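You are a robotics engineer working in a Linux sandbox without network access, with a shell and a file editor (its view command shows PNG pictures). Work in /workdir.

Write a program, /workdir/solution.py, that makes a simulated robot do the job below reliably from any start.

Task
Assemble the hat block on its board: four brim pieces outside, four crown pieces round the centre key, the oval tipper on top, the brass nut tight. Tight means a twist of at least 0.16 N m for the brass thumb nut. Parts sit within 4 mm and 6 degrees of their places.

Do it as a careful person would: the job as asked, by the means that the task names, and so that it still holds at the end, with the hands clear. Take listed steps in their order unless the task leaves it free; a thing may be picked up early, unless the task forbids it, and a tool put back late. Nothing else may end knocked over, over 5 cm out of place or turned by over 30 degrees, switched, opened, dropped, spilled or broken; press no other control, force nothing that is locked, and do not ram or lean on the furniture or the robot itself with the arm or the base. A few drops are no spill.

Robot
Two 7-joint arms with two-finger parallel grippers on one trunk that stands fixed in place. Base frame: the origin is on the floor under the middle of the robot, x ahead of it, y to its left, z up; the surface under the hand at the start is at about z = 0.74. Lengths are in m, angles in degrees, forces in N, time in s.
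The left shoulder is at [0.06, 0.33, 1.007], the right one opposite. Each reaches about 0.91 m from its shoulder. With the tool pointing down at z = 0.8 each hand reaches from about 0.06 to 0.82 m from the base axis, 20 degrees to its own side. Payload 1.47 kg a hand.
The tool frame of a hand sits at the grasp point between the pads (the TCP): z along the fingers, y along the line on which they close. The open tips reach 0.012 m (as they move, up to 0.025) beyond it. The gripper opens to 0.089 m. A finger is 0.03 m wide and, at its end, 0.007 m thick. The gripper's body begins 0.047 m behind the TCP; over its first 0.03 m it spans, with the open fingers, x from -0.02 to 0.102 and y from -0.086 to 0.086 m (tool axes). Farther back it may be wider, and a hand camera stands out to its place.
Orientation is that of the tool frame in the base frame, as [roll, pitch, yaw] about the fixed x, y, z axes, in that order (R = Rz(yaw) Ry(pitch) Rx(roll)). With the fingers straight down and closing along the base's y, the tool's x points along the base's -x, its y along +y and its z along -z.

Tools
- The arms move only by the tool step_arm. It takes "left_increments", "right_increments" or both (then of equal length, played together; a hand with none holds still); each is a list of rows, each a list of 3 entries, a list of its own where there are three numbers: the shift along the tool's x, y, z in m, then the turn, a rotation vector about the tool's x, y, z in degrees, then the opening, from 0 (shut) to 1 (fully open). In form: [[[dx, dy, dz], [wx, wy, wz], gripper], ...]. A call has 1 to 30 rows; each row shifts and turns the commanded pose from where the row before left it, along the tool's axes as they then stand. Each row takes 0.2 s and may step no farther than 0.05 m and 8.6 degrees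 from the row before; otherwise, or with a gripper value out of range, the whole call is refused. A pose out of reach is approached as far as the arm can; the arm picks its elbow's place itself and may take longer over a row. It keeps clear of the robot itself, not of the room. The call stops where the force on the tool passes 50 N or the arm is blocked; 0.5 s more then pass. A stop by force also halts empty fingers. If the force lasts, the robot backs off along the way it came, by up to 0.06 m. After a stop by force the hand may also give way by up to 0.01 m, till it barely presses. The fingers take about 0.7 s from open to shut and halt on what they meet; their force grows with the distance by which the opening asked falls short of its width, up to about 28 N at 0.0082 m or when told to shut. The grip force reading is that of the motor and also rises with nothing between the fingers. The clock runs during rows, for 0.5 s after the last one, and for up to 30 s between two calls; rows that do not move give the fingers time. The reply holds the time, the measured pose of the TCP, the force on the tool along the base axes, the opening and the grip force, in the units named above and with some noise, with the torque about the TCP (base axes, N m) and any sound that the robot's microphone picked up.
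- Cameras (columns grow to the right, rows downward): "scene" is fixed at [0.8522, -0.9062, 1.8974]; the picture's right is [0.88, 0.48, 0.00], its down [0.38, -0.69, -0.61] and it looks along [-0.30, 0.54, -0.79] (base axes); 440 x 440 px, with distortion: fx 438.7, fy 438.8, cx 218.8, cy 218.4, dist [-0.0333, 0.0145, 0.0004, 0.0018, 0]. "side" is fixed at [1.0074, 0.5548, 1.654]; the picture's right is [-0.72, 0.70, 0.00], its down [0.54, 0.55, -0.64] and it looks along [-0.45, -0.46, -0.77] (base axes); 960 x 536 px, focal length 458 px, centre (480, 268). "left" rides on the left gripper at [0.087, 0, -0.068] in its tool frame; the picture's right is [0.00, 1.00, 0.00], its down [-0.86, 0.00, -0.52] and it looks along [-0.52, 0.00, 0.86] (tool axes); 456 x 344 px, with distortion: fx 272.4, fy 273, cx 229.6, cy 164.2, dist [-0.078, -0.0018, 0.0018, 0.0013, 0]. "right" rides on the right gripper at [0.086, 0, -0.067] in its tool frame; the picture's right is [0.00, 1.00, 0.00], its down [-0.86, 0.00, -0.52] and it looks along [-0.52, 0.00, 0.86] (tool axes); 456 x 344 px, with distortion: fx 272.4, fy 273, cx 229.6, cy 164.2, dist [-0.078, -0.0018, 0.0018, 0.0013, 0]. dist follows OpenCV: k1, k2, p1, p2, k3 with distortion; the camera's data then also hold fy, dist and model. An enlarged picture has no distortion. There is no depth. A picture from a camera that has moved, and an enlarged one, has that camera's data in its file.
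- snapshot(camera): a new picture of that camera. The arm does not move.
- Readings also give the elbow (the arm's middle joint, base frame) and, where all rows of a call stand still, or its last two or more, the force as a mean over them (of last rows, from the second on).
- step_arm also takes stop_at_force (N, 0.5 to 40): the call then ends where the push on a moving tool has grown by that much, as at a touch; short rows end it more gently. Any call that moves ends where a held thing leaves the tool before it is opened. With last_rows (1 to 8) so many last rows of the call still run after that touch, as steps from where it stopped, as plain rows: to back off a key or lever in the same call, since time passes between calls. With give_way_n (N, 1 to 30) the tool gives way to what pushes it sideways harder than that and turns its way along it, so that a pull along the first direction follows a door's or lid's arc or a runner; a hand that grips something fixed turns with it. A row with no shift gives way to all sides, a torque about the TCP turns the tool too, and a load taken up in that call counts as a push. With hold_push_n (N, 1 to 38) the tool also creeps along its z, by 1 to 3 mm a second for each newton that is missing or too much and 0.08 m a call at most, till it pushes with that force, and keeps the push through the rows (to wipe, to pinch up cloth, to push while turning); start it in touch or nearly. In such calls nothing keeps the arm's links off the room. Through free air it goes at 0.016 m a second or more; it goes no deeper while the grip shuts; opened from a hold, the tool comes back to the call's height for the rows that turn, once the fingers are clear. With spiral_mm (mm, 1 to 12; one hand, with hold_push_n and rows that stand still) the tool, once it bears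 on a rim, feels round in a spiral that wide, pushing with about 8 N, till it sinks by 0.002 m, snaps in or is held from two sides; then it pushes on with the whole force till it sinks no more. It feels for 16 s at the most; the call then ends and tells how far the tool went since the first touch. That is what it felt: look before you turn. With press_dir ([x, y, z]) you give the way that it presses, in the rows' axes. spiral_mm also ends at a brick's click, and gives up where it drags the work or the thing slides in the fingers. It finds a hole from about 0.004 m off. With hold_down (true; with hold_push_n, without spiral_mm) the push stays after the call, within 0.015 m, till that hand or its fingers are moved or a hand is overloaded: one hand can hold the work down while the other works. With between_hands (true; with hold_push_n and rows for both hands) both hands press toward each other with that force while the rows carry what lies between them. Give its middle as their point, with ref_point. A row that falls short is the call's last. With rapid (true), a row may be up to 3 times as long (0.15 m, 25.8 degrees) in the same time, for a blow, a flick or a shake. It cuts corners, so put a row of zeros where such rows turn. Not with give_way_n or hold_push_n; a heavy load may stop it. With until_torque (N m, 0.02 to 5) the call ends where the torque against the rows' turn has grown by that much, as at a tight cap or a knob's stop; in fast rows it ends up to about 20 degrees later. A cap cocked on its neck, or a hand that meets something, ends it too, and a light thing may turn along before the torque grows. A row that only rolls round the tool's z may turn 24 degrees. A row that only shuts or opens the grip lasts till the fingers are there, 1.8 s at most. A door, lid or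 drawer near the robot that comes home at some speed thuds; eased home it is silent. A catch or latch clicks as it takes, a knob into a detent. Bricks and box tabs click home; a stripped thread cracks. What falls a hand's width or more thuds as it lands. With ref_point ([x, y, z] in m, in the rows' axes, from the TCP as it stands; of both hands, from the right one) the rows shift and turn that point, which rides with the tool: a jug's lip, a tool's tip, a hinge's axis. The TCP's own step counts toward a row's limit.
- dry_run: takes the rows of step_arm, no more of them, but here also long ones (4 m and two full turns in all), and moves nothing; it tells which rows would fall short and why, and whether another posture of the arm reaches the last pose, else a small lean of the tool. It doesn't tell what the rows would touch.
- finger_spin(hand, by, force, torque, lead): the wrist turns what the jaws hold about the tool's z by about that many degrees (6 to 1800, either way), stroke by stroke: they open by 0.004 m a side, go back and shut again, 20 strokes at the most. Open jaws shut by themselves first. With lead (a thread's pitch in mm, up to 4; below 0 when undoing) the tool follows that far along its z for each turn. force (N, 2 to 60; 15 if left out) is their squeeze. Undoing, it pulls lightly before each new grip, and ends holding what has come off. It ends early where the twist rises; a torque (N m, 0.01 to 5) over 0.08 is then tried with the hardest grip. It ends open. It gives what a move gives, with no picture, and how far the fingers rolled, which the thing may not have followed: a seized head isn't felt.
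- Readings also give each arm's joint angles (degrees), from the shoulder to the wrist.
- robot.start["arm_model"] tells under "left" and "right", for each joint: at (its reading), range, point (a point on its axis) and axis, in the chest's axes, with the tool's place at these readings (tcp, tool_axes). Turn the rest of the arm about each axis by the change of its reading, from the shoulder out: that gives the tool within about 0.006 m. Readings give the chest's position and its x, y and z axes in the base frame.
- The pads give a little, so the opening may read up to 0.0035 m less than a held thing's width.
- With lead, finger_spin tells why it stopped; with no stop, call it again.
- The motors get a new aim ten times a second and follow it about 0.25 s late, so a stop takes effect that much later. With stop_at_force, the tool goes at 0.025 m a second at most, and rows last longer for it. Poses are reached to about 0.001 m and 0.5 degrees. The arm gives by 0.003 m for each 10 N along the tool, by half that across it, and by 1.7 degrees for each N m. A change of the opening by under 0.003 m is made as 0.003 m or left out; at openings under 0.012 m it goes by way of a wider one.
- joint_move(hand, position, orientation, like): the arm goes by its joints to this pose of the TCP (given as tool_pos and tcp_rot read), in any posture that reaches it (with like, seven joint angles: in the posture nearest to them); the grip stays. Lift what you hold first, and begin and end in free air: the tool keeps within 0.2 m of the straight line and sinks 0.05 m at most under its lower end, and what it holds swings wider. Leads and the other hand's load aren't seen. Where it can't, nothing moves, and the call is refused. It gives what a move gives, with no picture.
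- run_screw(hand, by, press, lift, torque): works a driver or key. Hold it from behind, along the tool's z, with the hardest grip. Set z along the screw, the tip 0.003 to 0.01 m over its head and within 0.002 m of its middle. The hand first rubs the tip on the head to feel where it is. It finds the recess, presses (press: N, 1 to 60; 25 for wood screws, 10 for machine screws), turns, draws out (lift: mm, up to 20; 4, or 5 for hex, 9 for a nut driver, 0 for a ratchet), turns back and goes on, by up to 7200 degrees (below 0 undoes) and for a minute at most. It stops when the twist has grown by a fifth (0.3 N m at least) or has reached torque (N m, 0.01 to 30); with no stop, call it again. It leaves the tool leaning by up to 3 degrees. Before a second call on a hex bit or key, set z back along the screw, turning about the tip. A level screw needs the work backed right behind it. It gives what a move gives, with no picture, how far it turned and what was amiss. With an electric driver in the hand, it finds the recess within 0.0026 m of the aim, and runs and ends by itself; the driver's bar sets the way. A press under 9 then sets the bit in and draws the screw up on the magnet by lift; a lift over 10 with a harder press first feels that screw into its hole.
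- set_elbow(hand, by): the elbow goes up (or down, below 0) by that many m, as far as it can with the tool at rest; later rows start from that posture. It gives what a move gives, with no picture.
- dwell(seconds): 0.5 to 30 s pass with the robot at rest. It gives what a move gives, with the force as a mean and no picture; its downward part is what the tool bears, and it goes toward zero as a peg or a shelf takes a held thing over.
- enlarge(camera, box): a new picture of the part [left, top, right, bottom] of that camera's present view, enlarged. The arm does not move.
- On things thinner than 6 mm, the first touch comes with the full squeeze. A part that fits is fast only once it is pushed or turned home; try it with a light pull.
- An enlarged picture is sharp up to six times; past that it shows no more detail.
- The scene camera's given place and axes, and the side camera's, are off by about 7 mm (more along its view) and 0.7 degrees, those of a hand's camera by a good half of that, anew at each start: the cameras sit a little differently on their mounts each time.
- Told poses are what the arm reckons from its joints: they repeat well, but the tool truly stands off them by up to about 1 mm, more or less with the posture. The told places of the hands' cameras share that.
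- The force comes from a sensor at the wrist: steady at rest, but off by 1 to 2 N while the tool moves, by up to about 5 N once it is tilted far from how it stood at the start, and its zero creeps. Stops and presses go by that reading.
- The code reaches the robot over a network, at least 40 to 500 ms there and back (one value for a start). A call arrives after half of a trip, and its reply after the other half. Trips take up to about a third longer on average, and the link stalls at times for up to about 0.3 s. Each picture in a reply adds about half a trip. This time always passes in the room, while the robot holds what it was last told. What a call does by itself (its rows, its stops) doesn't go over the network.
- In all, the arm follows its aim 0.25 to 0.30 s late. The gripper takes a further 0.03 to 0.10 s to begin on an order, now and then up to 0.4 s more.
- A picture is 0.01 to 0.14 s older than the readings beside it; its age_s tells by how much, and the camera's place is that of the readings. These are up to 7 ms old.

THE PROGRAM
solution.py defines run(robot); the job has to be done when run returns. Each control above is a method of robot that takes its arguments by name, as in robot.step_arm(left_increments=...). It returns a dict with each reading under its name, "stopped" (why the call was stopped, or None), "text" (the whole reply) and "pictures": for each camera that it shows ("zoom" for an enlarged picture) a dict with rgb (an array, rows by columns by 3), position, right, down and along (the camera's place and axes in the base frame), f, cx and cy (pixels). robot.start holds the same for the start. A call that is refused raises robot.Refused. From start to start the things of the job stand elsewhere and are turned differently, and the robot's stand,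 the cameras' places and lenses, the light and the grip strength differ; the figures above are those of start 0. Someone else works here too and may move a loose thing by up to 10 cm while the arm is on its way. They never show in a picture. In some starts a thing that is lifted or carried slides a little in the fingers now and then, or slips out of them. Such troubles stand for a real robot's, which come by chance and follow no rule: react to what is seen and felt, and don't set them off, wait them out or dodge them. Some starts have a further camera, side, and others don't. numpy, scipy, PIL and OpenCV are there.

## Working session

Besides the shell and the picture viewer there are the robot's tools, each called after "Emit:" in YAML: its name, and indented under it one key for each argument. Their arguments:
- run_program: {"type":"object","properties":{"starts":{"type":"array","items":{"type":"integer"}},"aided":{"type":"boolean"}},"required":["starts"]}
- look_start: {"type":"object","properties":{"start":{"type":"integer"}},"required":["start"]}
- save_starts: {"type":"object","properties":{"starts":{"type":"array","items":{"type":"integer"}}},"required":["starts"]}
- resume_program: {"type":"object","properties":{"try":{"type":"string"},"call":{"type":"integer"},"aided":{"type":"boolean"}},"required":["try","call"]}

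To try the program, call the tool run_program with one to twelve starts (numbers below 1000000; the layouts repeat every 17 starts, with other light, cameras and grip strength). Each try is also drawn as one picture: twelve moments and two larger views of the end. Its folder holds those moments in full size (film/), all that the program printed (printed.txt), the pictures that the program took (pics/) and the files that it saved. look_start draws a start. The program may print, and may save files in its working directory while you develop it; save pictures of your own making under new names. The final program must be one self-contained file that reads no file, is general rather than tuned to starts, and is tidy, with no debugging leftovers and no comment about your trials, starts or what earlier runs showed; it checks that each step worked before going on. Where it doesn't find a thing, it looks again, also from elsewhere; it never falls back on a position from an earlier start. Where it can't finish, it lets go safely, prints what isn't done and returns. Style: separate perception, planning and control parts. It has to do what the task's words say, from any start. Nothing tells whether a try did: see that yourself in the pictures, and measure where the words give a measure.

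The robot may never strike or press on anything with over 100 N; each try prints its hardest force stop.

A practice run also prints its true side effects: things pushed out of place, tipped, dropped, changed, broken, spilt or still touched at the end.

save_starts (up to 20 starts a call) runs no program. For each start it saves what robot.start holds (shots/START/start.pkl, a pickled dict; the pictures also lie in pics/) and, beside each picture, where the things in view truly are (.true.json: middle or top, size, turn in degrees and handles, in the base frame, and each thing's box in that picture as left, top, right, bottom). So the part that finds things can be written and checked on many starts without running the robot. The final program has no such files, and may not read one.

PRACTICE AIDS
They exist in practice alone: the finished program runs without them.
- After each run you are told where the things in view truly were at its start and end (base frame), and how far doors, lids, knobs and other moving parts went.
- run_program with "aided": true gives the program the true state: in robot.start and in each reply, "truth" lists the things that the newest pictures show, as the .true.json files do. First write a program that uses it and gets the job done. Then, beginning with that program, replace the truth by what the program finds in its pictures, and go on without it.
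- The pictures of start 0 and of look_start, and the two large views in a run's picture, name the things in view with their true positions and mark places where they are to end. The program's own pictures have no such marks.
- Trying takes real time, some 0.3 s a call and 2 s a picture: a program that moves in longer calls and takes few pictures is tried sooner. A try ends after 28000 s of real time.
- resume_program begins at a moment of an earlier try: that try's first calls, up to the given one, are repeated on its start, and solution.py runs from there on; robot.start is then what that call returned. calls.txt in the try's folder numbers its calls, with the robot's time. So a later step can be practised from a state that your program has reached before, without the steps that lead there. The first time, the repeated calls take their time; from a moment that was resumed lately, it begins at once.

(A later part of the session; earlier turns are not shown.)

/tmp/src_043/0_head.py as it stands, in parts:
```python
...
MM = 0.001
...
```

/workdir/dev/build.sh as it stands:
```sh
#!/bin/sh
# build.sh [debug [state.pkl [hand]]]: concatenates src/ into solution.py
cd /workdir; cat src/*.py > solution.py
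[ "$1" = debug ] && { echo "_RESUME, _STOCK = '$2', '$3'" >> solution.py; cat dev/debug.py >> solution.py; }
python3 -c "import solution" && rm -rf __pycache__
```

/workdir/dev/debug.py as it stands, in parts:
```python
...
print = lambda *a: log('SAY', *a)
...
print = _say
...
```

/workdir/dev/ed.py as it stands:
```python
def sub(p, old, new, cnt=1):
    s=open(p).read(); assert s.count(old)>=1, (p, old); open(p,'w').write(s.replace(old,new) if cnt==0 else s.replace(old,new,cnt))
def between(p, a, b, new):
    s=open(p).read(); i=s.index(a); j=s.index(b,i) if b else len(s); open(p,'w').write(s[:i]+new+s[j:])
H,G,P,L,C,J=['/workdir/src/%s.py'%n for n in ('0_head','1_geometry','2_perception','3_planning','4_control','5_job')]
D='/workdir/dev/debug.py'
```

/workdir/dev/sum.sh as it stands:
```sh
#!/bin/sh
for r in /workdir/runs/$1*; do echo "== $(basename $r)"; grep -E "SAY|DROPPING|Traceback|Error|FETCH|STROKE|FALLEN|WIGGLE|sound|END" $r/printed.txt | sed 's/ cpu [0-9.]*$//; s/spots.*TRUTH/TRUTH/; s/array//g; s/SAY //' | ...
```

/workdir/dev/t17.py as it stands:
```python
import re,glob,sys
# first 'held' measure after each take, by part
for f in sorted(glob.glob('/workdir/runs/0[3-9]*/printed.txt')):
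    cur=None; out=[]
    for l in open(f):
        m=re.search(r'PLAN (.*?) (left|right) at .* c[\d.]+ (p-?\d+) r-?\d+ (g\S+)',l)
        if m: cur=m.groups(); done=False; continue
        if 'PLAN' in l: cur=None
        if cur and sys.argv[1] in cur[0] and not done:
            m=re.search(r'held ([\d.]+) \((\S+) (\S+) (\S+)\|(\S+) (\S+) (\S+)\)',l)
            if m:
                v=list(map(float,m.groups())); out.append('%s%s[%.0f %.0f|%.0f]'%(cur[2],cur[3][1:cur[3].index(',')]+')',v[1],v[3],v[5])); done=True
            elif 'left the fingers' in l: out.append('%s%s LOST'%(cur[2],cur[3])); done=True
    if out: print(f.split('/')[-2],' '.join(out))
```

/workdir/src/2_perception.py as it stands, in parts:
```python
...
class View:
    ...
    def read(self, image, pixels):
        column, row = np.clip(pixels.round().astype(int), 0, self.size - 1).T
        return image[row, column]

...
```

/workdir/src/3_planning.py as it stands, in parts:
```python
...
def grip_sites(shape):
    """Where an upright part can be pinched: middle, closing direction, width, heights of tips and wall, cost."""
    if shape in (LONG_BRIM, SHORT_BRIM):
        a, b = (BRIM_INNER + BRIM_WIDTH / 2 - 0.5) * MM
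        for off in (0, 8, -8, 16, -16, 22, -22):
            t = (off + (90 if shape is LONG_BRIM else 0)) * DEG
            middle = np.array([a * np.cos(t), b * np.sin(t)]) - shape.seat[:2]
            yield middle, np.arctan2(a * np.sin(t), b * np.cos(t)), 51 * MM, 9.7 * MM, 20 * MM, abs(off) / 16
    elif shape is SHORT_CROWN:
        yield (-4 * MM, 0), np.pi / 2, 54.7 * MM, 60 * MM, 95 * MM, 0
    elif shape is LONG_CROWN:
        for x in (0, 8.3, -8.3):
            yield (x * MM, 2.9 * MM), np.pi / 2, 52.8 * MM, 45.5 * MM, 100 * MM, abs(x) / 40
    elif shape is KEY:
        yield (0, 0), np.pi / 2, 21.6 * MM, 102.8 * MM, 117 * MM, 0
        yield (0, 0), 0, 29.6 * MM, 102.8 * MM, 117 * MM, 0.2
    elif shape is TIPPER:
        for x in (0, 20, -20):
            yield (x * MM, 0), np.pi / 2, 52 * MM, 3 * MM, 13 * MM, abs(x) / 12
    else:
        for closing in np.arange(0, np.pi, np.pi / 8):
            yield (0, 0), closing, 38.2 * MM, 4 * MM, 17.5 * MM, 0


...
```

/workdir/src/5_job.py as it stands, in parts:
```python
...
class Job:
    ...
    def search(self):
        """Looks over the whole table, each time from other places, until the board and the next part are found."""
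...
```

```bash
cd /workdir && export OMP_NUM_THREADS=1; python3 - <<'E'
exec(open('/workdir/dev/ed.py').read())
sub(L,"52.8 * MM, 45.5 * MM, 100 * MM","52.8 * MM, 42 * MM, 100 * MM")
E
python3 dev/t4.py 0 1 2 3 4 5 6 7 8 9 10 11 12 13 14 15 16 | cut -c1-400; python3 dev/t17.py "short crown" | tail -22; python3 dev/t17.py "key" | tail -14
```

```text
0 2s long brim l c0.0 p0 r0 at(0,11) o73  | long brim l c0.0 p0 r0 at(0,11) o73  | short bri l c0.5 p8 r-0 at(7,-1) o73  | short bri l c0.5 p-8 r-0 at(7,-1) o73  | short cro r c0.0 p0 r0 at(-4,-0) o77  | short cro r c0.0 p0 r0 at(-4,0) o77  | long crow r c0.7 p-8 r-0 at(9,3) o75  | long crow r c0.7 p-8 r-0 at(9,3) o75  | centre ke r c0.0 p0 r0 at(0,-0) o44  | tipper r c0.0 p0 r0 at(-0,0) o74  | th
1 1s 
2 1s tipper r c1.6 p22 r-0 at(2,-0) o74 
3 1s 
4 1s 
5 1s short bri l c3.9 p30 r-0 at(-3,-44) o73 
6 2s short bri l c4.5 p38 r-0 at(3,-27) o73 FETCH[0.4  0.24]
7 1s 
8 1s short bri l c1.5 p15 r-0 at(5,17) o73  | long crow r c0.7 p8 r-0 at(9,3) o75 FETCH[ 0.52 -0.18]
9 1s 
10 1s 
11 1s 
12 1s 
13 1s short bri l c1.6 p22 r-0 at(7,2) o73 
14 1s 
15 1s 
16 1s 
042_start114 p0(-4)[-0 -2|1] p0(-4)[0 -0|0]
042_start115 p0(-4)[1 0|0] p0g(-4,-0) LOST p0(-4)[-1 -0|0]
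042_start116 p0(-4)[-0 -0|1] p0(-4)[-0 -1|1]
042_start117 p0(-4)[-1 2|1] p0(-4)[0 1|0]
042_start118 p0(-4)[0 -0|0] p0g(-4,0) LOST p0g(-4,-0) LOST p0(-4)[-0 2|1]
042_start119 p0(-4)[-1 -1|0] p0(-4)[-0 2|-0] p0(-4)[-1 -0|0] p0(-4)[-3 -0|1]
042_start120 p0(-4)[0 -2|1] p0g(-4,0) LOST p-45(7)[1 1|1] p0(-4)[-1 1|0]
042_start121 p0g(-4,-0) LOST p0g(-4,-0) LOST p0(-4)[-1 0|0] p-45(7)[0 0|1] p0g(-4,-0) LOST p-90(2)[1 -2|-0] p0(-4)[-1 -1|-0]
044_start202 p0(-4)[-1 1|1] p0(-4)[-0 2|-1]
049_start122 p0(-4)[0 -1|1] p0(-4)[0 -0|0]
049_start123 p0(-4)[0 -0|0] p0(-4)[-0 0|1]
049_start124 p0(-4)[0 2|1] p0(-4)[0 2|-0]
049_start125 p0(-4)[-0 1|0] p0(-4)[-0 3|1]
049_start126 p0(-4)[-0 0|0] p0(-4)[0 1|-1] p0(-4)[-1 1|0] p0(-4)[-2 1|0]
049_start127 p0(-4)[0 -0|0] p8(-4)[-0 1|0]
053_start124 p0(-4)[0 1|-0] p0(-4)[-0 1|0]
054_start124 p0(-4)[-1 2|1] p0(-4)[0 1|-0]
054_start125 p0(-4)[0 -0|0] p0(-4)[-0 -0|-0]
054_start126 p0(-4)[-1 0|0] p0(-4)[-1 15|-0]
054_start128 p0(-4)[-0 -0|0] p0(-4)[-0 1|-1]
054_start129 p0(-4)[-0 -0|1] p0(-4)[-2 -0|0]
054_start130 p0(-4)[1 -1|0] p0(-4)[-0 1|-0]
044_start202 p0(-0)[-0 -0|0]
045_start202 p0(-0)[-0 -1|0]
049_start122 p0(-0)[-0 -0|-0]
049_start123 p0(0)[0 1|-0]
049_start125 p0(0)[0 0|0] p0(0)[-0 -0|-0]
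049_start126 p0(0)[-1 -1|0]
049_start127 p8(2)[-1 0|-0]
053_start124 p0(0)[-0 -0|0]
054_start124 p0(0)[-0 -0|-0]
054_start125 p0(0)[0 -0|-0]
054_start126 p0(0)[-1 -1|-0]
054_start128 p0(0)[-1 -0|-1]
054_start129 p0(0)[-2 3|-0]
054_start130 p0(-0)[-0 -1|0]
```

```bash
cd /workdir && dev/build.sh debug; rm -rf /tmp/src_054; cp -r src /tmp/src_054; df -h /workdir | tail -1
```

```text
/dev/vda        252G   11G   71G  14% /
```

Emit:
run_program:
  starts: [131,132,133,134,135,136,137,138,139,140,143,144]
  aided: true

```text
start 131: the program ran to its end; ended at 970 s after 513 calls; force stops 0; side effects: none; picture: runs/055_start131/film.png
truly, at the start (base frame, m): block board middle [0.407, 0.122, 0.817], turned -88.0 degrees; long brim piece middle [0.289, 0.462, 0.751], turned 84.0 degrees; long brim piece middle [0.42, 0.43, 0.751], turned -84.0 degrees; short brim piece middle [0.663, 0.416, 0.751], turned -113.0 degrees; short brim piece middle [0.638, 0.568, 0.751], turned -73.0 degrees; short crown piece middle [0.361, -0.125, 0.79], turned -89.0 degrees; short crown piece middle [0.664, -0.067, 0.79], turned 57.0 degrees; long crown piece middle [0.493, -0.154, 0.79], turned -120.0 degrees; long crown piece middle [0.397, -0.386, 0.79], turned 97.0 degrees; centre key block middle [0.635, -0.339, 0.798], turned -54.0 degrees; oval tipper middle [0.253, -0.182, 0.75], turned -141.0 degrees; brass thumb nut middle [0.314, -0.317, 0.75], turned -91.0 degrees; blocked hat middle [0.76, 0.15, 0.792], turned -90.0 degrees
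truly, at the end (base frame, m): block board middle [0.407, 0.122, 0.817], turned -88.0 degrees; long brim piece middle [0.5, 0.126, 0.771], turned -88.0 degrees; long brim piece middle [0.314, 0.12, 0.771], turned 91.0 degrees; short brim piece middle [0.404, 0.241, 0.771], turned 92.0 degrees; short brim piece middle [0.411, 0.004, 0.771], turned -88.0 degrees; short crown piece middle [0.408, 0.058, 0.81], turned -88.0 degrees; short crown piece middle [0.405, 0.186, 0.81], turned 92.0 degrees; long crown piece middle [0.461, 0.124, 0.81], turned -89.0 degrees; long crown piece middle [0.352, 0.121, 0.81], turned 92.0 degrees; centre key block middle [0.407, 0.122, 0.818], turned 92.0 degrees; oval tipper middle [0.407, 0.123, 0.87], turned -88.0 degrees; brass thumb nut middle [0.407, 0.122, 0.891], turned -87.0 degrees

start 132: the program ran to its end; ended at 1318 s after 730 calls; force stops 0; side effects: none; picture: runs/055_start132/film.png
truly, at the start (base frame, m): block board middle [0.45, -0.02, 0.817], turned -90.0 degrees; long brim piece middle [0.336, 0.331, 0.751], turned -102.0 degrees; long brim piece middle [0.524, 0.321, 0.751], turned -112.0 degrees; short brim piece middle [0.837, 0.275, 0.751], turned 92.0 degrees; short brim piece middle [0.612, 0.534, 0.751], turned -92.0 degrees; short crown piece middle [0.531, -0.327, 0.79], turned 151.0 degrees; short crown piece middle [0.362, -0.373, 0.79], turned 179.0 degrees; long crown piece middle [0.665, -0.231, 0.79], turned -177.0 degrees; long crown piece middle [0.746, -0.374, 0.79], turned -54.0 degrees; centre key block middle [0.558, -0.54, 0.798], turned -49.0 degrees; oval tipper middle [0.325, -0.261, 0.75], turned -56.0 degrees; brass thumb nut middle [0.29, -0.489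, 0.75], turned 0.0 degrees
truly, at the end (base frame, m): block board middle [0.45, -0.02, 0.817], turned -90.0 degrees; long brim piece middle [0.543, -0.02, 0.771], turned -90.0 degrees; long brim piece middle [0.357, -0.022, 0.771], turned 90.0 degrees; short brim piece middle [0.45, 0.099, 0.771], turned 90.0 degrees; short brim piece middle [0.451, -0.139, 0.771], turned -90.0 degrees; short crown piece middle [0.45, 0.044, 0.81], turned 90.0 degrees; short crown piece middle [0.45, -0.084, 0.81], turned -90.0 degrees; long crown piece middle [0.505, -0.02, 0.81], turned -90.0 degrees; long crown piece middle [0.395, -0.02, 0.81], turned 90.0 degrees; centre key block middle [0.45, -0.02, 0.818], turned 90.0 degrees; oval tipper middle [0.45, -0.02, 0.87], turned 90.0 degrees; brass thumb nut middle [0.45, -0.02, 0.891], turned 98.0 degrees

start 133: the program ran to its end; ended at 1332 s after 611 calls; force stops 0; side effects: none; picture: runs/055_start133/film.png
truly, at the start (base frame, m): block board middle [0.466, 0.082, 0.817], turned -89.0 degrees; long brim piece middle [0.352, 0.431, 0.751], turned -95.0 degrees; long brim piece middle [0.5, 0.392, 0.751], turned 92.0 degrees; short brim piece middle [0.759, 0.392, 0.751], turned 85.0 degrees; short brim piece middle [0.648, 0.488, 0.751], turned -88.0 degrees; short crown piece middle [0.413, -0.164, 0.79], turned -54.0 degrees; short crown piece middle [0.325, -0.327, 0.79], turned -84.0 degrees; long crown piece middle [0.604, -0.156, 0.79], turned 24.0 degrees; long crown piece middle [0.647, -0.388, 0.79], turned -57.0 degrees; centre key block middle [0.375, -0.442, 0.798], turned 87.0 degrees; oval tipper middle [0.31, -0.181, 0.75], turned -104.0 degrees; brass thumb nut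 middle [0.469, -0.309, 0.75], turned 122.0 degrees; blocked hat middle [0.81, 0.1, 0.792], turned -90.0 degrees
truly, at the end (base frame, m): block board middle [0.466, 0.082, 0.817], turned -89.0 degrees; long brim piece middle [0.373, 0.081, 0.771], turned 90.0 degrees; long brim piece middle [0.559, 0.085, 0.771], turned -89.0 degrees; short brim piece middle [0.464, 0.201, 0.771], turned 91.0 degrees; short brim piece middle [0.468, -0.038, 0.771], turned -88.0 degrees; short crown piece middle [0.465, 0.146, 0.81], turned 91.0 degrees; short crown piece middle [0.467, 0.018, 0.81], turned -89.0 degrees; long crown piece middle [0.411, 0.081, 0.81], turned 92.0 degrees; long crown piece middle [0.521, 0.083, 0.81], turned -89.0 degrees; centre key block middle [0.467, 0.082, 0.818], turned -89.0 degrees; oval tipper middle [0.467, 0.082, 0.87], turned -89.0 degrees; brass thumb nut middle [0.466, 0.082, 0.891], turned -174.0 degrees

start 134: the program ran to its end; ended at 995 s after 497 calls; force stops 0; side effects: none; picture: runs/055_start134/film.png
truly, at the start (base frame, m): block board middle [0.479, 0.132, 0.817], turned 173.0 degrees; long brim piece middle [0.352, 0.47, 0.751], turned -91.0 degrees; long brim piece middle [0.484, 0.494, 0.751], turned -82.0 degrees; short brim piece middle [0.669, 0.433, 0.751], turned 85.0 degrees; short brim piece middle [0.652, 0.607, 0.751], turned 93.0 degrees; short crown piece middle [0.431, -0.174, 0.79], turned 122.0 degrees; short crown piece middle [0.617, -0.332, 0.79], turned -150.0 degrees; long crown piece middle [0.589, -0.093, 0.79], turned 9.0 degrees; long crown piece middle [0.686, -0.239, 0.79], turned -6.0 degrees; centre key block middle [0.363, -0.368, 0.798], turned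 -116.0 degrees; oval tipper middle [0.321, -0.189, 0.75], turned 101.0 degrees; brass thumb nut middle [0.511, -0.194, 0.75], turned -9.0 degrees
truly, at the end (base frame, m): block board middle [0.479, 0.132, 0.817], turned 173.0 degrees; long brim piece middle [0.469, 0.039, 0.771], turned 173.0 degrees; long brim piece middle [0.489, 0.225, 0.771], turned -6.0 degrees; short brim piece middle [0.598, 0.117, 0.771], turned -7.0 degrees; short brim piece middle [0.36, 0.146, 0.771], turned 173.0 degrees; short crown piece middle [0.544, 0.125, 0.81], turned -6.0 degrees; short crown piece middle [0.415, 0.139, 0.81], turned 173.0 degrees; long crown piece middle [0.474, 0.077, 0.81], turned 174.0 degrees; long crown piece middle [0.486, 0.186, 0.81], turned -6.0 degrees; centre key block middle [0.479, 0.132, 0.818], turned 174.0 degrees; oval tipper middle [0.48, 0.133, 0.87], turned -7.0 degrees; brass thumb nut middle [0.479, 0.132, 0.891], turned -6.0 degrees

start 135: the program ran to its end; ended at 1353 s after 676 calls; force stops 0; side effects: none; picture: runs/055_start135/film.png
truly, at the start (base frame, m): block board middle [0.445, 0.088, 0.817], turned -93.0 degrees; long brim piece middle [0.29, 0.403, 0.751], turned -96.0 degrees; long brim piece middle [0.434, 0.399, 0.751], turned -89.0 degrees; short brim piece middle [0.634, 0.364, 0.751], turned 65.0 degrees; short brim piece middle [0.595, 0.576, 0.751], turned 84.0 degrees; short crown piece middle [0.414, -0.137, 0.79], turned -107.0 degrees; short crown piece middle [0.386, -0.24, 0.79], turned 79.0 degrees; long crown piece middle [0.576, -0.129, 0.79], turned -3.0 degrees; long crown piece middle [0.538, -0.301, 0.79], turned -1.0 degrees; centre key block middle [0.426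, -0.455, 0.798], turned -114.0 degrees; oval tipper middle [0.286, -0.176, 0.75], turned -108.0 degrees; brass thumb nut middle [0.383, -0.355, 0.75], turned 102.0 degrees; blocked hat middle [0.76, 0.1, 0.792], turned -90.0 degrees
truly, at the end (base frame, m): block board middle [0.445, 0.088, 0.817], turned -93.0 degrees; long brim piece middle [0.351, 0.093, 0.771], turned 87.0 degrees; long brim piece middle [0.538, 0.083, 0.771], turned -93.0 degrees; short brim piece middle [0.452, 0.206, 0.771], turned 87.0 degrees; short brim piece middle [0.438, -0.032, 0.771], turned -93.0 degrees; short crown piece middle [0.44, 0.024, 0.81], turned -93.0 degrees; short crown piece middle [0.447, 0.152, 0.81], turned 87.0 degrees; long crown piece middle [0.499, 0.086, 0.81], turned -93.0 degrees; long crown piece middle [0.39, 0.09, 0.81], turned 87.0 degrees; centre key block middle [0.444, 0.088, 0.818], turned 86.0 degrees; oval tipper middle [0.444, 0.088, 0.87], turned -94.0 degrees; brass thumb nut middle [0.445, 0.088, 0.891], turned 89.0 degrees

start 136: the program ran to its end; ended at 1108 s after 557 calls; force stops 0; side effects: none; picture: runs/055_start136/film.png
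truly, at the start (base frame, m): block board middle [0.48, 0.046, 0.817], turned -90.0 degrees; long brim piece middle [0.367, 0.357, 0.751], turned -91.0 degrees; long brim piece middle [0.491, 0.375, 0.751], turned 95.0 degrees; short brim piece middle [0.781, 0.25, 0.751], turned -97.0 degrees; short brim piece middle [0.753, 0.477, 0.751], turned -47.0 degrees; short crown piece middle [0.412, -0.235, 0.79], turned -83.0 degrees; short crown piece middle [0.35, -0.347, 0.79], turned 151.0 degrees; long crown piece middle [0.556, -0.203, 0.79], turned -13.0 degrees; long crown piece middle [0.631, -0.454, 0.79], turned 15.0 degrees; centre key block middle [0.332, -0.469, 0.798], turned -177.0 degrees; oval tipper middle [0.335, -0.199, 0.75], turned 90.0 degrees; brass thumb nut middle [0.43, -0.391, 0.75], turned -8.0 degrees
truly, at the end (base frame, m): block board middle [0.48, 0.046, 0.817], turned -90.0 degrees; long brim piece middle [0.387, 0.044, 0.771], turned 90.0 degrees; long brim piece middle [0.573, 0.047, 0.771], turned -89.0 degrees; short brim piece middle [0.481, -0.073, 0.771], turned -90.0 degrees; short brim piece middle [0.48, 0.165, 0.771], turned 91.0 degrees; short crown piece middle [0.48, 0.111, 0.81], turned 91.0 degrees; short crown piece middle [0.48, -0.018, 0.81], turned -90.0 degrees; long crown piece middle [0.425, 0.046, 0.81], turned 90.0 degrees; long crown piece middle [0.535, 0.046, 0.81], turned -89.0 degrees; centre key block middle [0.479, 0.047, 0.818], turned -90.0 degrees; oval tipper middle [0.48, 0.047, 0.87], turned 91.0 degrees; brass thumb nut middle [0.48, 0.046, 0.891], turned 16.0 degrees

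start 137: the program ran to its end; ended at 1069 s after 487 calls; force stops 0; side effects: none; picture: runs/055_start137/film.png
truly, at the start (base frame, m): block board middle [0.537, 0.072, 0.817], turned -87.0 degrees; long brim piece middle [0.38, 0.411, 0.751], turned -87.0 degrees; long brim piece middle [0.53, 0.398, 0.751], turned -84.0 degrees; short brim piece middle [0.69, 0.338, 0.751], turned -116.0 degrees; short brim piece middle [0.72, 0.555, 0.751], turned 172.0 degrees; short crown piece middle [0.456, -0.488, 0.79], turned 149.0 degrees; short crown piece middle [0.54, -0.208, 0.79], turned -86.0 degrees; long crown piece middle [0.687, -0.191, 0.79], turned 7.0 degrees; long crown piece middle [0.696, -0.292, 0.79], turned -174.0 degrees; centre key block middle [0.62, -0.445, 0.798], turned 161.0 degrees; oval tipper middle [0.399, -0.225, 0.75], turned -91.0 degrees; brass thumb nut middle [0.47, -0.293, 0.75], turned 175.0 degrees
truly, at the end (base frame, m): block board middle [0.537, 0.072, 0.817], turned -87.0 degrees; long brim piece middle [0.444, 0.066, 0.771], turned 93.0 degrees; long brim piece middle [0.63, 0.077, 0.771], turned -87.0 degrees; short brim piece middle [0.543, -0.047, 0.771], turned -87.0 degrees; short brim piece middle [0.532, 0.191, 0.771], turned 93.0 degrees; short crown piece middle [0.54, 0.008, 0.81], turned -87.0 degrees; short crown piece middle [0.533, 0.136, 0.81], turned 93.0 degrees; long crown piece middle [0.482, 0.069, 0.81], turned 94.0 degrees; long crown piece middle [0.592, 0.075, 0.81], turned -87.0 degrees; centre key block middle [0.538, 0.071, 0.818], turned -87.0 degrees; oval tipper middle [0.538, 0.072, 0.87], turned -87.0 degrees; brass thumb nut middle [0.537, 0.072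, 0.891], turned -126.0 degrees

start 138: the program ran to its end; ended at 1110 s after 497 calls; force stops 0; side effects: none; picture: runs/055_start138/film.png
truly, at the start (base frame, m): block board middle [0.43, 0.087, 0.817], turned -91.0 degrees; long brim piece middle [0.31, 0.444, 0.751], turned -92.0 degrees; long brim piece middle [0.459, 0.399, 0.751], turned -96.0 degrees; short brim piece middle [0.667, 0.335, 0.751], turned -97.0 degrees; short brim piece middle [0.634, 0.556, 0.751], turned 147.0 degrees; short crown piece middle [0.466, -0.162, 0.79], turned 121.0 degrees; short crown piece middle [0.55, -0.414, 0.79], turned -130.0 degrees; long crown piece middle [0.713, -0.141, 0.79], turned -119.0 degrees; long crown piece middle [0.501, -0.294, 0.79], turned -166.0 degrees; centre key block middle [0.35, -0.411, 0.798], turned 177.0 degrees; oval tipper middle [0.251, -0.262, 0.75], turned -69.0 degrees; brass thumb nut middle [0.333, -0.204, 0.75], turned 86.0 degrees; blocked hat middle [0.76, 0.1, 0.792], turned -90.0 degrees
truly, at the end (base frame, m): block board middle [0.43, 0.087, 0.817], turned -91.0 degrees; long brim piece middle [0.337, 0.09, 0.771], turned 88.0 degrees; long brim piece middle [0.522, 0.085, 0.771], turned -91.0 degrees; short brim piece middle [0.428, -0.032, 0.771], turned -91.0 degrees; short brim piece middle [0.432, 0.206, 0.771], turned 89.0 degrees; short crown piece middle [0.431, 0.151, 0.81], turned 89.0 degrees; short crown piece middle [0.428, 0.022, 0.81], turned -91.0 degrees; long crown piece middle [0.375, 0.088, 0.81], turned 89.0 degrees; long crown piece middle [0.485, 0.085, 0.81], turned -92.0 degrees; centre key block middle [0.43, 0.087, 0.818], turned -92.0 degrees; oval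 tipper middle [0.431, 0.087, 0.87], turned -92.0 degrees; brass thumb nut middle [0.43, 0.087, 0.891], turned 66.0 degrees

start 139: the program ran to its end; ended at 945 s after 495 calls; force stops 0; side effects: none; picture: runs/055_start139/film.png
truly, at the start (base frame, m): block board middle [0.37, 0.022, 0.817], turned -92.0 degrees; long brim piece middle [0.276, 0.349, 0.751], turned -87.0 degrees; long brim piece middle [0.424, 0.375, 0.751], turned -96.0 degrees; short brim piece middle [0.543, 0.486, 0.751], turned 7.0 degrees; short brim piece middle [0.759, 0.389, 0.751], turned 172.0 degrees; short crown piece middle [0.395, -0.199, 0.79], turned -84.0 degrees; short crown piece middle [0.51, -0.313, 0.79], turned -49.0 degrees; long crown piece middle [0.545, -0.215, 0.79], turned 179.0 degrees; long crown piece middle [0.525, -0.466, 0.79], turned -85.0 degrees; centre key block middle [0.705, -0.319, 0.798], turned 41.0 degrees; oval tipper middle [0.361, -0.33, 0.75], turned -167.0 degrees; brass thumb nut middle [0.265, -0.441, 0.75], turned 39.0 degrees; blocked hat middle [0.76, 0.05, 0.792], turned -90.0 degrees
truly, at the end (base frame, m): block board middle [0.37, 0.022, 0.817], turned -92.0 degrees; long brim piece middle [0.463, 0.019, 0.771], turned -92.0 degrees; long brim piece middle [0.278, 0.024, 0.771], turned 89.0 degrees; short brim piece middle [0.367, -0.098, 0.771], turned -91.0 degrees; short brim piece middle [0.373, 0.142, 0.771], turned 89.0 degrees; short crown piece middle [0.369, -0.042, 0.81], turned -91.0 degrees; short crown piece middle [0.372, 0.086, 0.81], turned 89.0 degrees; long crown piece middle [0.425, 0.021, 0.81], turned -92.0 degrees; long crown piece middle [0.315, 0.024, 0.81], turned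 89.0 degrees; centre key block middle [0.371, 0.023, 0.818], turned 88.0 degrees; oval tipper middle [0.371, 0.023, 0.87], turned -91.0 degrees; brass thumb nut middle [0.37, 0.022, 0.891], turned 96.0 degrees

start 140: the program ran to its end; ended at 1033 s after 491 calls; force stops 0; side effects: none; picture: runs/055_start140/film.png
truly, at the start (base frame, m): block board middle [0.428, 0.036, 0.817], turned -178.0 degrees; long brim piece middle [0.362, 0.347, 0.751], turned -92.0 degrees; long brim piece middle [0.477, 0.35, 0.751], turned -92.0 degrees; short brim piece middle [0.684, 0.287, 0.751], turned -52.0 degrees; short brim piece middle [0.63, 0.465, 0.751], turned -159.0 degrees; short crown piece middle [0.466, -0.23, 0.79], turned -77.0 degrees; short crown piece middle [0.499, -0.442, 0.79], turned 78.0 degrees; long crown piece middle [0.626, -0.224, 0.79], turned 142.0 degrees; long crown piece middle [0.575, -0.353, 0.79], turned -178.0 degrees; centre key block middle [0.4, -0.42, 0.798], turned 129.0 degrees; oval tipper middle [0.356, -0.194, 0.75], turned -123.0 degrees; brass thumb nut middle [0.311, -0.346, 0.75], turned 100.0 degrees
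truly, at the end (base frame, m): block board middle [0.428, 0.036, 0.817], turned -178.0 degrees; long brim piece middle [0.432, -0.057, 0.771], turned -178.0 degrees; long brim piece middle [0.425, 0.129, 0.771], turned 2.0 degrees; short brim piece middle [0.309, 0.031, 0.771], turned -178.0 degrees; short brim piece middle [0.547, 0.04, 0.771], turned 2.0 degrees; short crown piece middle [0.492, 0.038, 0.81], turned 2.0 degrees; short crown piece middle [0.364, 0.034, 0.81], turned -178.0 degrees; long crown piece middle [0.426, 0.091, 0.81], turned 2.0 degrees; long crown piece middle [0.43, -0.019, 0.81], turned -178.0 degrees; centre key block middle [0.428, 0.036, 0.818], turned -178.0 degrees; oval tipper middle [0.427, 0.037, 0.87], turned -178.0 degrees; brass thumb nut middle [0.428, 0.036, 0.891], turned 122.0 degrees

start 143: the program ran to its end; ended at 1343 s after 726 calls; force stops 0; side effects: none; picture: runs/055_start143/film.png
truly, at the start (base frame, m): block board middle [0.436, 0.053, 0.817], turned -93.0 degrees; long brim piece middle [0.347, 0.428, 0.751], turned -93.0 degrees; long brim piece middle [0.494, 0.446, 0.751], turned -97.0 degrees; short brim piece middle [0.701, 0.269, 0.751], turned -100.0 degrees; short brim piece middle [0.674, 0.504, 0.751], turned 31.0 degrees; short crown piece middle [0.448, -0.194, 0.79], turned -67.0 degrees; short crown piece middle [0.425, -0.299, 0.79], turned 105.0 degrees; long crown piece middle [0.617, -0.185, 0.79], turned -15.0 degrees; long crown piece middle [0.687, -0.368, 0.79], turned 49.0 degrees; centre key block middle [0.484, -0.429, 0.798], turned -7.0 degrees; oval tipper middle [0.345, -0.262, 0.75], turned -92.0 degrees; brass thumb nut middle [0.386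, -0.391, 0.75], turned 81.0 degrees; blocked hat middle [0.81, 0.05, 0.792], turned -90.0 degrees
truly, at the end (base frame, m): block board middle [0.436, 0.053, 0.817], turned -93.0 degrees; long brim piece middle [0.344, 0.059, 0.771], turned 87.0 degrees; long brim piece middle [0.528, 0.048, 0.771], turned -93.0 degrees; short brim piece middle [0.43, -0.065, 0.771], turned -93.0 degrees; short brim piece middle [0.442, 0.173, 0.771], turned 87.0 degrees; short crown piece middle [0.438, 0.118, 0.81], turned 87.0 degrees; short crown piece middle [0.432, -0.011, 0.81], turned -93.0 degrees; long crown piece middle [0.381, 0.056, 0.81], turned 87.0 degrees; long crown piece middle [0.491, 0.051, 0.81], turned -93.0 degrees; centre key block middle [0.436, 0.053, 0.818], turned 88.0 degrees; oval tipper middle [0.436, 0.054, 0.87], turned -92.0 degrees; brass thumb nut middle [0.436, 0.053, 0.891], turned 91.0 degrees

start 144: the program ran to its end; ended at 1106 s after 604 calls; force stops 0; side effects: none; picture: runs/055_start144/film.png
truly, at the start (base frame, m): block board middle [0.596, 0.098, 0.817], turned -99.0 degrees; long brim piece middle [0.413, 0.444, 0.751], turned 91.0 degrees; long brim piece middle [0.558, 0.457, 0.751], turned -72.0 degrees; short brim piece middle [0.822, 0.369, 0.751], turned 67.0 degrees; short brim piece middle [0.742, 0.55, 0.751], turned -138.0 degrees; short crown piece middle [0.519, -0.149, 0.79], turned -86.0 degrees; short crown piece middle [0.518, -0.291, 0.79], turned 54.0 degrees; long crown piece middle [0.774, -0.133, 0.79], turned 175.0 degrees; long crown piece middle [0.702, -0.272, 0.79], turned -161.0 degrees; centre key block middle [0.704, -0.408, 0.798], turned 123.0 degrees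; oval tipper middle [0.378, -0.202, 0.75], turned 113.0 degrees; brass thumb nut middle [0.521, -0.39, 0.75], turned -144.0 degrees
truly, at the end (base frame, m): block board middle [0.596, 0.098, 0.817], turned -99.0 degrees; long brim piece middle [0.687, 0.083, 0.771], turned -99.0 degrees; long brim piece middle [0.505, 0.111, 0.771], turned 81.0 degrees; short brim piece middle [0.614, 0.215, 0.771], turned 81.0 degrees; short brim piece middle [0.578, -0.02, 0.771], turned -99.0 degrees; short crown piece middle [0.586, 0.034, 0.81], turned -99.0 degrees; short crown piece middle [0.606, 0.161, 0.81], turned 81.0 degrees; long crown piece middle [0.65, 0.089, 0.81], turned -99.0 degrees; long crown piece middle [0.542, 0.106, 0.81], turned 80.0 degrees; centre key block middle [0.597, 0.098, 0.818], turned -99.0 degrees; oval tipper middle [0.596, 0.098, 0.87], turned -98.0 degrees; brass thumb nut middle [0.596, 0.098, 0.891], turned -105.0 degrees
```

```bash
cd /workdir; W=150 dev/sum.sh 055 | grep -v "END\|WIGGLE True"; python3 dev/t17.py "long crown" | tail -12; diff -rq src /tmp/src_054
```

```text
== 055_start131
[290 482] Looking again, because the long crown piece is not where it was.
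== 055_start132
[66 121] Looking again, because the part left the fingers.
[177 297]   sound ['heard: thud']
[177 297] Looking again, because the part left the fingers.
[453 723]   sound ['heard: thud']
[453 723] Looking again, because the part left the fingers.
[468 741] FALLEN centre key 0.86 (([ 0.542, -0.604,  0.769]), ([ 1., -0.,  0.]), '-1') TRUTH [([0.542, -0.603, 0.77], 90)]
[475 750] PLAN centre key right at [ 0.542 -0.604] c1.7 p-45 r-0 g(7,0) o76 FETCH[ 0.43 -0.24] lean 90->0
[490 780]   sound ['heard: thud']
[490 780] Looking again, because the part left the fingers.
[505 798] FALLEN centre key 0.80 (([ 0.487, -0.597,  0.769]), ([ 1.  , -0.01, -0.  ]), '-1') TRUTH [([0.487, -0.596, 0.77], 90)]
[512 808] PLAN centre key right at [ 0.487 -0.597] c1.7 p-45 r-0 g(7,0) o76 FETCH[ 0.43 -0.24] lean 90->0
[549 878] Looking again, because the part left the fingers.
[564 895] FALLEN centre key 0.85 (([ 0.351, -0.222,  0.784]), ([ 0.97, -0.13,  0.21]), '-1') TRUTH [([0.351, -0.221, 0.785], 78)]
[564 895] FALLEN tipper 0.87 (([ 0.323, -0.264,  0.75 ]), ([ 0.  , -0.01,  1.  ]), '-1') TRUTH [([0.323, -0.263, 0.75], 0)]
[571 910] PLAN centre key right at [ 0.351 -0.222] c2.5 p-45 r-0 g(20,0) o76 FETCH[ 0.43 -0.24] lean 78->0
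== 055_start133
[44 80] FALLEN short crown piece 0.83 (([ 0.322, -0.328,  0.793]), ([ 0.01, -0.01,  1.  ]), '2') TRUTH [([0.413, -0.164, 0.79], 0), ([0.325, -0.327, 0
[44 80] FALLEN short crown piece 0.72 (([ 0.41 , -0.164,  0.791]), ([ 0., -0.,  1.]), '1') TRUTH [([0.413, -0.164, 0.79], 0), ([0.325, -0.327, 0.79], 
[44 80] FALLEN centre key 0.78 (([ 0.373, -0.443,  0.8  ]), ([-0.01,  0.  ,  1.  ]), '2') TRUTH [([0.375, -0.442, 0.798], 0)]
[44 80] FALLEN tipper 0.80 (([ 0.307, -0.182,  0.752]), ([ 0.01, -0.  ,  1.  ]), '1') TRUTH [([0.31, -0.181, 0.75], 0)]
[336 671] Looking again, because the part left the fingers.
[352 696] FALLEN long crown piece 0.77 (([ 0.617, -0.379,  0.789]), ([0.01, 0.01, 1.  ]), '-2') TRUTH [([0.411, 0.081, 0.81], 0), ([0.619, -0.38, 0.79
[374 744] Looking again, because the long crown piece has to be gripped anew.
[535 1056]   sound ['heard: thud']
[535 1056] Looking again, because the part left the fingers.
[551 1078] FALLEN thumb nut 0.84 (([ 0.473, -0.32 ,  0.748]), ([0.01, 0.01, 1.  ]), '-3') TRUTH [([0.476, -0.319, 0.75], 0)]
== 055_start134
== 055_start135
[44 65] FALLEN long brim piece 0.71 (([0.436, 0.398, 0.752]), ([0.  , 0.02, 1.  ]), '-1') TRUTH [([0.29, 0.403, 0.751], 0), ([0.434, 0.399, 0.751], 0)
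[44 65] FALLEN long brim piece 0.67 (([0.291, 0.402, 0.751]), ([-0.  , -0.03,  1.  ]), '-2') TRUTH [([0.29, 0.403, 0.751], 0), ([0.434, 0.399, 0.751],
[44 65] FALLEN short brim piece 0.67 (([0.636, 0.362, 0.751]), ([ 0.01, -0.01,  1.  ]), '-1') TRUTH [([0.634, 0.364, 0.751], 0), ([0.595, 0.576, 0.751
[341 587] Looking again, because the long crown piece has to be gripped anew.
[410 716] Looking again, because the hand touched something on its way.
[448 768]   sound ['heard: thud']
[448 768] Looking again, because the part left the fingers.
[463 786] FALLEN centre key 0.79 (([ 0.411, -0.158,  0.766]), ([-0.01,  1.  ,  0.01]), '-1') TRUTH [([0.41, -0.158, 0.767], 90)]
[470 797] PLAN centre key right at [ 0.411 -0.158] c1.5 p-45 r-0 g(-0,14) o82 FETCH[ 0.28 -0.06] lean 90->0
[526 915]   WIGGLE False [1.1 2.4 4.7]
[527 915] The centre key did not go in; trying again.
[542 962]   WIGGLE False [0.5 2.2 4.7]
[543 962] The centre key did not go in; trying again.
[565 1022] The centre key did not go in; trying again.
== 055_start136
[127 234] The long brim piece does not sit well.
[163 291] The long brim piece does not sit well.
== 055_start137
== 055_start138
== 055_start139
[44 65] FALLEN long brim piece 0.73 (([0.275, 0.349, 0.751]), ([-0.01, -0.02,  1.  ]), '-1') TRUTH [([0.276, 0.349, 0.751], 0), ([0.424, 0.375, 0.751]
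[44 65] FALLEN short brim piece 0.71 (([0.76 , 0.389, 0.751]), ([-0.01,  0.  ,  1.  ]), '-1') TRUTH [([0.543, 0.486, 0.751], 0), ([0.759, 0.389, 0.751
== 055_start140
== 055_start143
[105 191] Looking again, because the part left the fingers.
[207 355] Looking again, because the short brim piece is not where it was.
[347 584] The short crown piece does not sit well.
[403 675] Looking again, because the long crown piece has to be gripped anew.
[532 887]   sound ['heard: thud']
[532 887] Looking again, because the part left the fingers.
[547 908] FALLEN centre key 0.80 (([ 0.63 , -0.252,  0.767]), ([0.  , 1.  , 0.01]), '-1') TRUTH [([0.629, -0.253, 0.767], 90)]
[554 919] PLAN STROKE centre key right tipping at [ 0.63  -0.252  0.767] slant 5 to [ 0.503 -0.203  0.783]
== 055_start144
[106 186] Looking again, because the part left the fingers.
[343 543] Looking again, because the part left the fingers.
[405 632] PLAN long crown piece right at [ 0.774 -0.132] c0.7 p8 r-0 g(9,3) o75 FETCH[ 0.52 -0.18] lean 0->0
055_start131 p-8(-9)[-1 -1|1] p-8(9)[0 -0|0]
055_start132 p-8(-9)[0 -0|-0] p8(-9)[1 3|-2]
055_start133 p-8(9)[-1 -1|0] p-8g(-9,3) LOST p-8(9)[1 3|1] p-8(9)[-0 -1|-0]
055_start134 p8(-9)[0 0|1] p-8(9)[-0 -0|-0]
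055_start135 p-8(9)[-0 -1|0] p-8(9)[3 3|-1] p-8(9)[1 -1|0]
055_start136 p-8(9)[-0 0|-0] p-8(9)[1 0|0]
055_start137 p-8(9)[-1 1|-0] p8(9)[-1 -1|-0]
055_start138 p-8(-9)[-1 -1|-0] p-8(9)[1 -1|0]
055_start139 p-8(-9)[-0 -0|0] p-8(9)[0 -0|0]
055_start140 p-8(-9)[-0 -0|1] p-8(9)[2 1|1]
055_start143 p-8(9)[-1 2|-2] p-8(9)[-1 -1|0] p-8(-9)[-1 2|1]
055_start144 p-8g(-9,3) LOST p-8(-9)[0 -0|0] p8(9)[-2 -1|-0] p8(9)[-2 -1|0]
```

```bash
cd /workdir && sh() { awk -v a=$2 -v b=$3 '{n=substr($1,2)+0} n>=a && n<=b' runs/$1/printed.txt | grep -v "stopped\|square\|gap \|TRUTH" | sed 's/ e (.*) \[/ [/; s/ cpu .*//' | cut -c1-${4:-175}; echo; }; sh 055_start136 112 128 230; sh 055_start136 160 163 230;  sh 055_start135 400 411 150; sh 055_start143 336 347 260
```

```text
[112 216]   held 0.94 (0.4 0.5 5.7|0.3 -0.0 -0.7)
[112 216]   asm True 0.73 [479.5  45.5 740.1] 90.25 (-2.2 -0.6 0.0|0.0 0.0 0.8)
[113 217]   feel  (0.5 -0.1 0.0|0.3 -0.3 -0.1) [-0.3  0.4 -1.6] 
[115 221]   feel  (0.3 0.6 -0.4|0.1 0.0 -0.1) [-0.1  0.2 -1. ] 
[116 224]   feel TOUCH (0.3 0.4 3.1|0.1 0.0 -0.1) [-0.3  0.4 -1.5] [12.0, 38.6, 19.6, 93.4, -15.5, 51.1, -53.0]
[117 224]   held 0.94 (0.4 0.7 5.4|0.4 0.1 -0.6)
[119 228]   feel  (0.0 -0.1 0.2|-0.0 -0.1 -0.0) [-0.4  0.5  0.2] 
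[127 234]   asm True 0.87 [479.   45.1 740.8] 90.24 (-2.1 -0.6 0.0|0.0 0.0 0.8) (3.6 0.2 0.0|0.0 0.0 -1.8)
[127 234] SAY The long brim piece does not sit well.
[127 234] INSP 0.89 TRUE board [0.48, 0.046] -90.0 lbp(-2.0 -0.5 -0.8|1 t0) lbp(3.0 0.5 -0.8|-2 t0)
[127 234] PLAN long brim piece left at [0.572 0.042] c0.0 p0 r0 g(0,11) o73 seat[0.58 0.05]

[163 291]   asm True 0.88 [479.1  45.4 740.6] 90.24 (-2.2 -0.5 0.1|0.0 0.0 0.8) (-3.9 0.0 0.0|0.0 0.0 2.0)
[163 291] SAY The long brim piece does not sit well.
[163 291] INSP 0.90 TRUE board [0.48, 0.046] -90.0 lbp(-2.0 -0.5 -0.8|1 t0) lbp(-4.0 0.5 -0.8|2 t0)
[163 291] PLAN long brim piece left at [0.572 0.049] c0.0 p0 r0 g(0,11) o73 seat[0.58 0.05]

[400 688]   feel  (0.5 -0.1 -1.0|-0.5 -0.2 -0.3) [-0.5 -0.1 -3.8] 
[401 689]   feel  (-0.1 -0.9 0.9|-0.5 -0.2 -0.3) [-0.3  0.  -3.8] 
[402 690]   feel  (0.3 -0.3 0.5|-0.5 -0.2 -0.3) [-0.5 -0.2 -3.7] 
[403 692]   feel TOUCH (0.2 -0.1 6.6|-0.4 -0.2 -0.2) [-0.5 -0.2 -3.9] [36.3, 31.1, 4.5, 98.5, 8.3, 47.3, 128.7]
[404 692]   held 0.99 (1.2 -0.2 -0.5|0.7 0.8 -0.1)
[405 710]   spin ['right_tool_pos: [0.4992, 0.0776, 0.8266]', 'right_tcp_rot: [178.6, 9.1, -92.8]', 'right_wrist_force: [-0.2, -3.2, 4.5]', 'right_ft_
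[406 711]   feel  (-0.0 0.4 1.0|-0.0 0.0 0.5) [-0.9 -5.2  6.1] 
[406 711]   WIGGLE True [-0.9 -5.2  6.1]
[407 711]   held 1.00 (0.7 0.3 -1.5|0.7 1.5 -0.7)
[408 712]   feel  (-2.1 0.4 0.7|0.0 0.4 0.5) [-3.6 -5.1  7.5] 
[410 716]   feel TOUCH (-1.4 0.1 -63.3|0.2 0.6 0.8) [-2.  -3.9  0.9] [36.5, 32.0, 4.2, 97.8, 9.2, 47.7, 127.3]
[410 716] SAY Looking again, because the hand touched something on its way.

[336 573]   held 0.98 (0.3 0.8 0.3|-0.0 0.2 0.0)
[337 575]   feel TOUCH (-1.1 -2.2 0.2|-0.3 -0.1 0.1) [-0.3  0.1  0.8] [34.4, 29.1, 17.8, 100.2, -11.0, 52.9, -30.2]
[339 579]   feel  (0.5 1.3 0.2|-0.0 -0.0 0.0) [ 0.  -0.2 -0.1] 
[347 584]   asm True 0.87 [436.   53.9 741.6] 86.85 (-0.4 0.2 0.0|0.0 0.0 0.3) (0.9 0.0 0.0|-0.1 -0.1 -0.2) (-5.5 7.5| 0.1)
[347 584] SAY The short crown piece does not sit well.
[347 584] INSP 0.91 0.94 0.92 0.92 0.87 TRUE board [0.436, 0.053] -93.0 lbp(1.2 -0.3 -0.8|0 t0) lbp(0.2 -0.3 -0.8|0 t0) sbp(0.6 0.2 -0.8|0 t0) sbp(0.6 0.2 -0.8|0 t0) scp(-5.0 7.1 -0.3|0 t0) scp(0.4 -0.6 -0.3|0 t0)
[347 584] PLAN short crown piece left at [0.432 0.112] c0.0 p0 r0 g(-4,-0) o77 seat[0.44 0.12]
```

```bash
cd /workdir && sh() { awk -v a=$2 -v b=$3 '{n=substr($1,2)+0} n>=a && n<=b' runs/$1/printed.txt | grep -v "stopped\|square\|TRUTH" | sed 's/ e (.*) \[/ [/; s/ cpu .*//' | cut -c1-${4:-175}; echo; }; sh 055_start143 318 339 120;  sh 055_start136 128 156 120 | grep -v "feel  "; grep -n "^\[405" runs/055_start135/printed.txt | cut -c100-420
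```

```text
[321 540]   held 0.99 (0.3 0.4 0.5|0.0 0.9 0.0)
[321 540]   asm True 0.74 [435.9  55.5 740.9] 86.91 (-0.3 0.7 0.1|0.0 -0.1 0.1) (-0.3 0.5 0.0|0.0 0.0 0.3) (0.9 -0.1 0.0
[324 549]   feel  (-0.6 0.6 0.5|0.1 0.2 0.2) [-0.6 -0.3 -1.7] 
[325 549]   held 0.99 (0.1 0.6 1.6|0.0 0.1 0.0)
[325 549]   asm True 0.83 [436.3  54.6 740.8] 86.91 (-0.3 0.7 0.1|0.0 -0.1 0.1) (-0.2 0.4 0.0|0.0 0.0 0.3) (0.9 -0.1 0.0
[326 550]   feel  (-0.4 -0.4 0.3|0.1 0.1 0.3) [-0.3 -0.5 -2.2] 
[331 558]   feel  (0.5 -0.1 -0.7|-0.1 0.3 0.1) [ 0.   0.1 -1.5] 
[332 560]   feel TOUCH (0.6 -0.2 6.2|-0.1 0.3 0.1) [-0.3 -0.3 -1.7] [34.5, 30.1, 17.5, 97.7, -10.6, 54.2, -30.8]
[333 560]   held 0.99 (0.2 0.6 0.9|0.0 0.5 -0.0)
[334 572]   spin ['right_tool_pos: [0.4321, 0.1066, 0.8422]', 'right_tcp_rot: [179.6, -0.3, 89.2]', 'right_wrist_force: 
[335 573]   feel  (-1.6 0.1 0.2|-0.1 -0.1 0.1) [ 0.2 -4.4  8. ] 
[335 573]   WIGGLE True [ 0.2 -4.4  8. ]
[336 573]   held 0.98 (0.3 0.8 0.3|-0.0 0.2 0.0)
[337 575]   feel TOUCH (-1.1 -2.2 0.2|-0.3 -0.1 0.1) [-0.3  0.1  0.8] [34.4, 29.1, 17.8, 100.2, -11.0, 52.9, -30.2]
[338 576]   gap 60.5 -> 60.4 [-0.1  0.1 -0.1]
[339 579]   feel  (0.5 1.3 0.2|-0.0 -0.0 0.0) [ 0.  -0.2 -0.1] 

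[131 241]   loose 0.87 [572.5  41.2 772.6] -92.1
[132 243]   gap 73.0 -> 72.3 [-0.3  0.5  0.4]
[135 250]   loose 0.91 [572.5  41.1 772.6] -92.1
[138 256]   gap 0.0 -> 51.3 [-0.7  0.3  0.1]
[142 260]   held 0.95 (-0.0 0.5 1.0|-0.2 0.1 0.3)
[142 260]   asm True 0.77 [479.3  45.7 740.1] 90.24 (-2.2 -0.6 0.1|0.0 0.0 0.8)
[146 270]   held 0.96 (-0.1 0.4 5.3|-0.0 0.2 0.5)
[146 270]   asm True 0.75 [479.6  45.5 740.4] 90.24 (-2.2 -0.6 0.1|0.0 0.0 0.8)
[152 282]   feel TOUCH (0.1 0.7 3.0|-0.2 0.1 0.2) [-0.1 -0.4  0.8] [28.2, 36.7, -0.2, 94.2, 0.2, 49.2, -61.2]
[153 282]   held 0.89 (-0.1 0.3 5.8|-0.1 0.1 0.3)
[154 283]   gap 57.2 -> 57.6 [-0.4  0.5  0.2]

8]', 'right_wrist_force: [-0.2, -3.2, 4.5]', 'right_ft_torque: [-0.15, -0.35, -0.2]', 'right_finger_gap: 0.0523', 'right_finger_force: 27.5', 'the right tool went since the first touch: [-0.0029, 0.0006, -0.0013]'] None
```

```bash
cd /workdir && grep -h "stopped finger_spin" runs/0[45]*/printed.txt | sed 's/^\[[0-9 ]*\] *//; s/[0-9]\+\(\.[0-9]*\)\?/N/g' | sort | uniq -c; grep -h "  spin" runs/055_start144/printed.txt | tail -1 | cut -c1-600; python3 - <<'E'
import re,glob
for f in sorted(glob.glob('/workdir/runs/05[45]*/printed.txt'))+sorted(glob.glob('/workdir/runs/04[129]*/printed.txt')):
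    cur=None; last=None
    for l in open(f):
        m=re.search(r'PLAN (.*?) (left|right) at',l)
        if m: cur=m.group(1)
        m=re.search(r'feel TOUCH \(\S+ \S+ (\S+)\|',l)
        if m and not re.search('WIG',l): prev,last=last,m.group(1)
        if '  spin [' in l and 'since the first touch' in l and cur and ('crown' in cur or 'brim' in cur):
            print(f.split('/')[-2][-3:],cur[:9],last,re.search(r'first touch: (\[.*?\])',l).group(1),end=' | ')
E
```

```text
     45 stopped finger_spin the twist at the wrist rose to the torque asked for
[592 1094]   spin ['right_tool_pos: [0.5963, 0.0977, 0.9104]', 'right_tcp_rot: [180.0, 0.3, 29.7]', 'right_wrist_force: [-0.7, -0.9, 0.4]', 'right_ft_torque: [0.14, -0.09, -0.01]', 'right_finger_gap: 0.0564', 'right_finger_force: 0.0', 'fingers rolled: 745.0', 'strokes: 7', 'stopped: the twist at the wrist rose to the torque asked for'] the twist at the wrist rose to the torque asked for
133 long brim 10.8 [0.002, 0.0008, -0.0073] | 135 short bri 8.0 [-0.0004, 0.0003, -0.0018] | 135 long crow 6.6 [-0.0029, 0.0006, -0.0013] | 138 long brim 11.3 [0.0013, -0.0014, -0.0073] | 143 short cro 6.2 [-0.0078, -0.0054, -0.0004] | 104 short cro 4.1 [-0.0042, -0.0032, -0.0024] | 104 short cro 2.6 [-0.0029, -0.0003, -0.0003] | 107 long brim 10.4 [-0.0006, -0.0019, -0.0072] | 118 short bri 9.5 [-0.0031, 0.0007, -0.0071] | 124 short cro 5.9 [-0.0013, -0.001, -0.006] | 124 long crow 13.1 [-0.0018, -0.0016, -0.0003] | 124 long crow 12.4 [-0.0026, 0.0002, -0.0003] | 124 long crow 12.0 [-0.0005, 0.0013, -0.0052] | 124 long crow 9.9 [-0.0018, 0.0032, -0.008] | 125 long crow 6.9 [-0.0025, -0.0013, -0.0007] | 126 long crow 13.6 [-0.0014, -0.0017, -0.0003] | 126 long crow 13.2 [0.0001, 0.002, -0.0001] | 126 long crow 12.1 [-0.0049, 0.0016, -0.0001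] | 126 long crow 10.9 [-0.0032, 0.004, 0.0002] | 126 long crow 10.3 [-0.0024, 0.0002, 0.0] | 126 long crow 10.1 [0.0017, -0.0001, 0.0] | 
```

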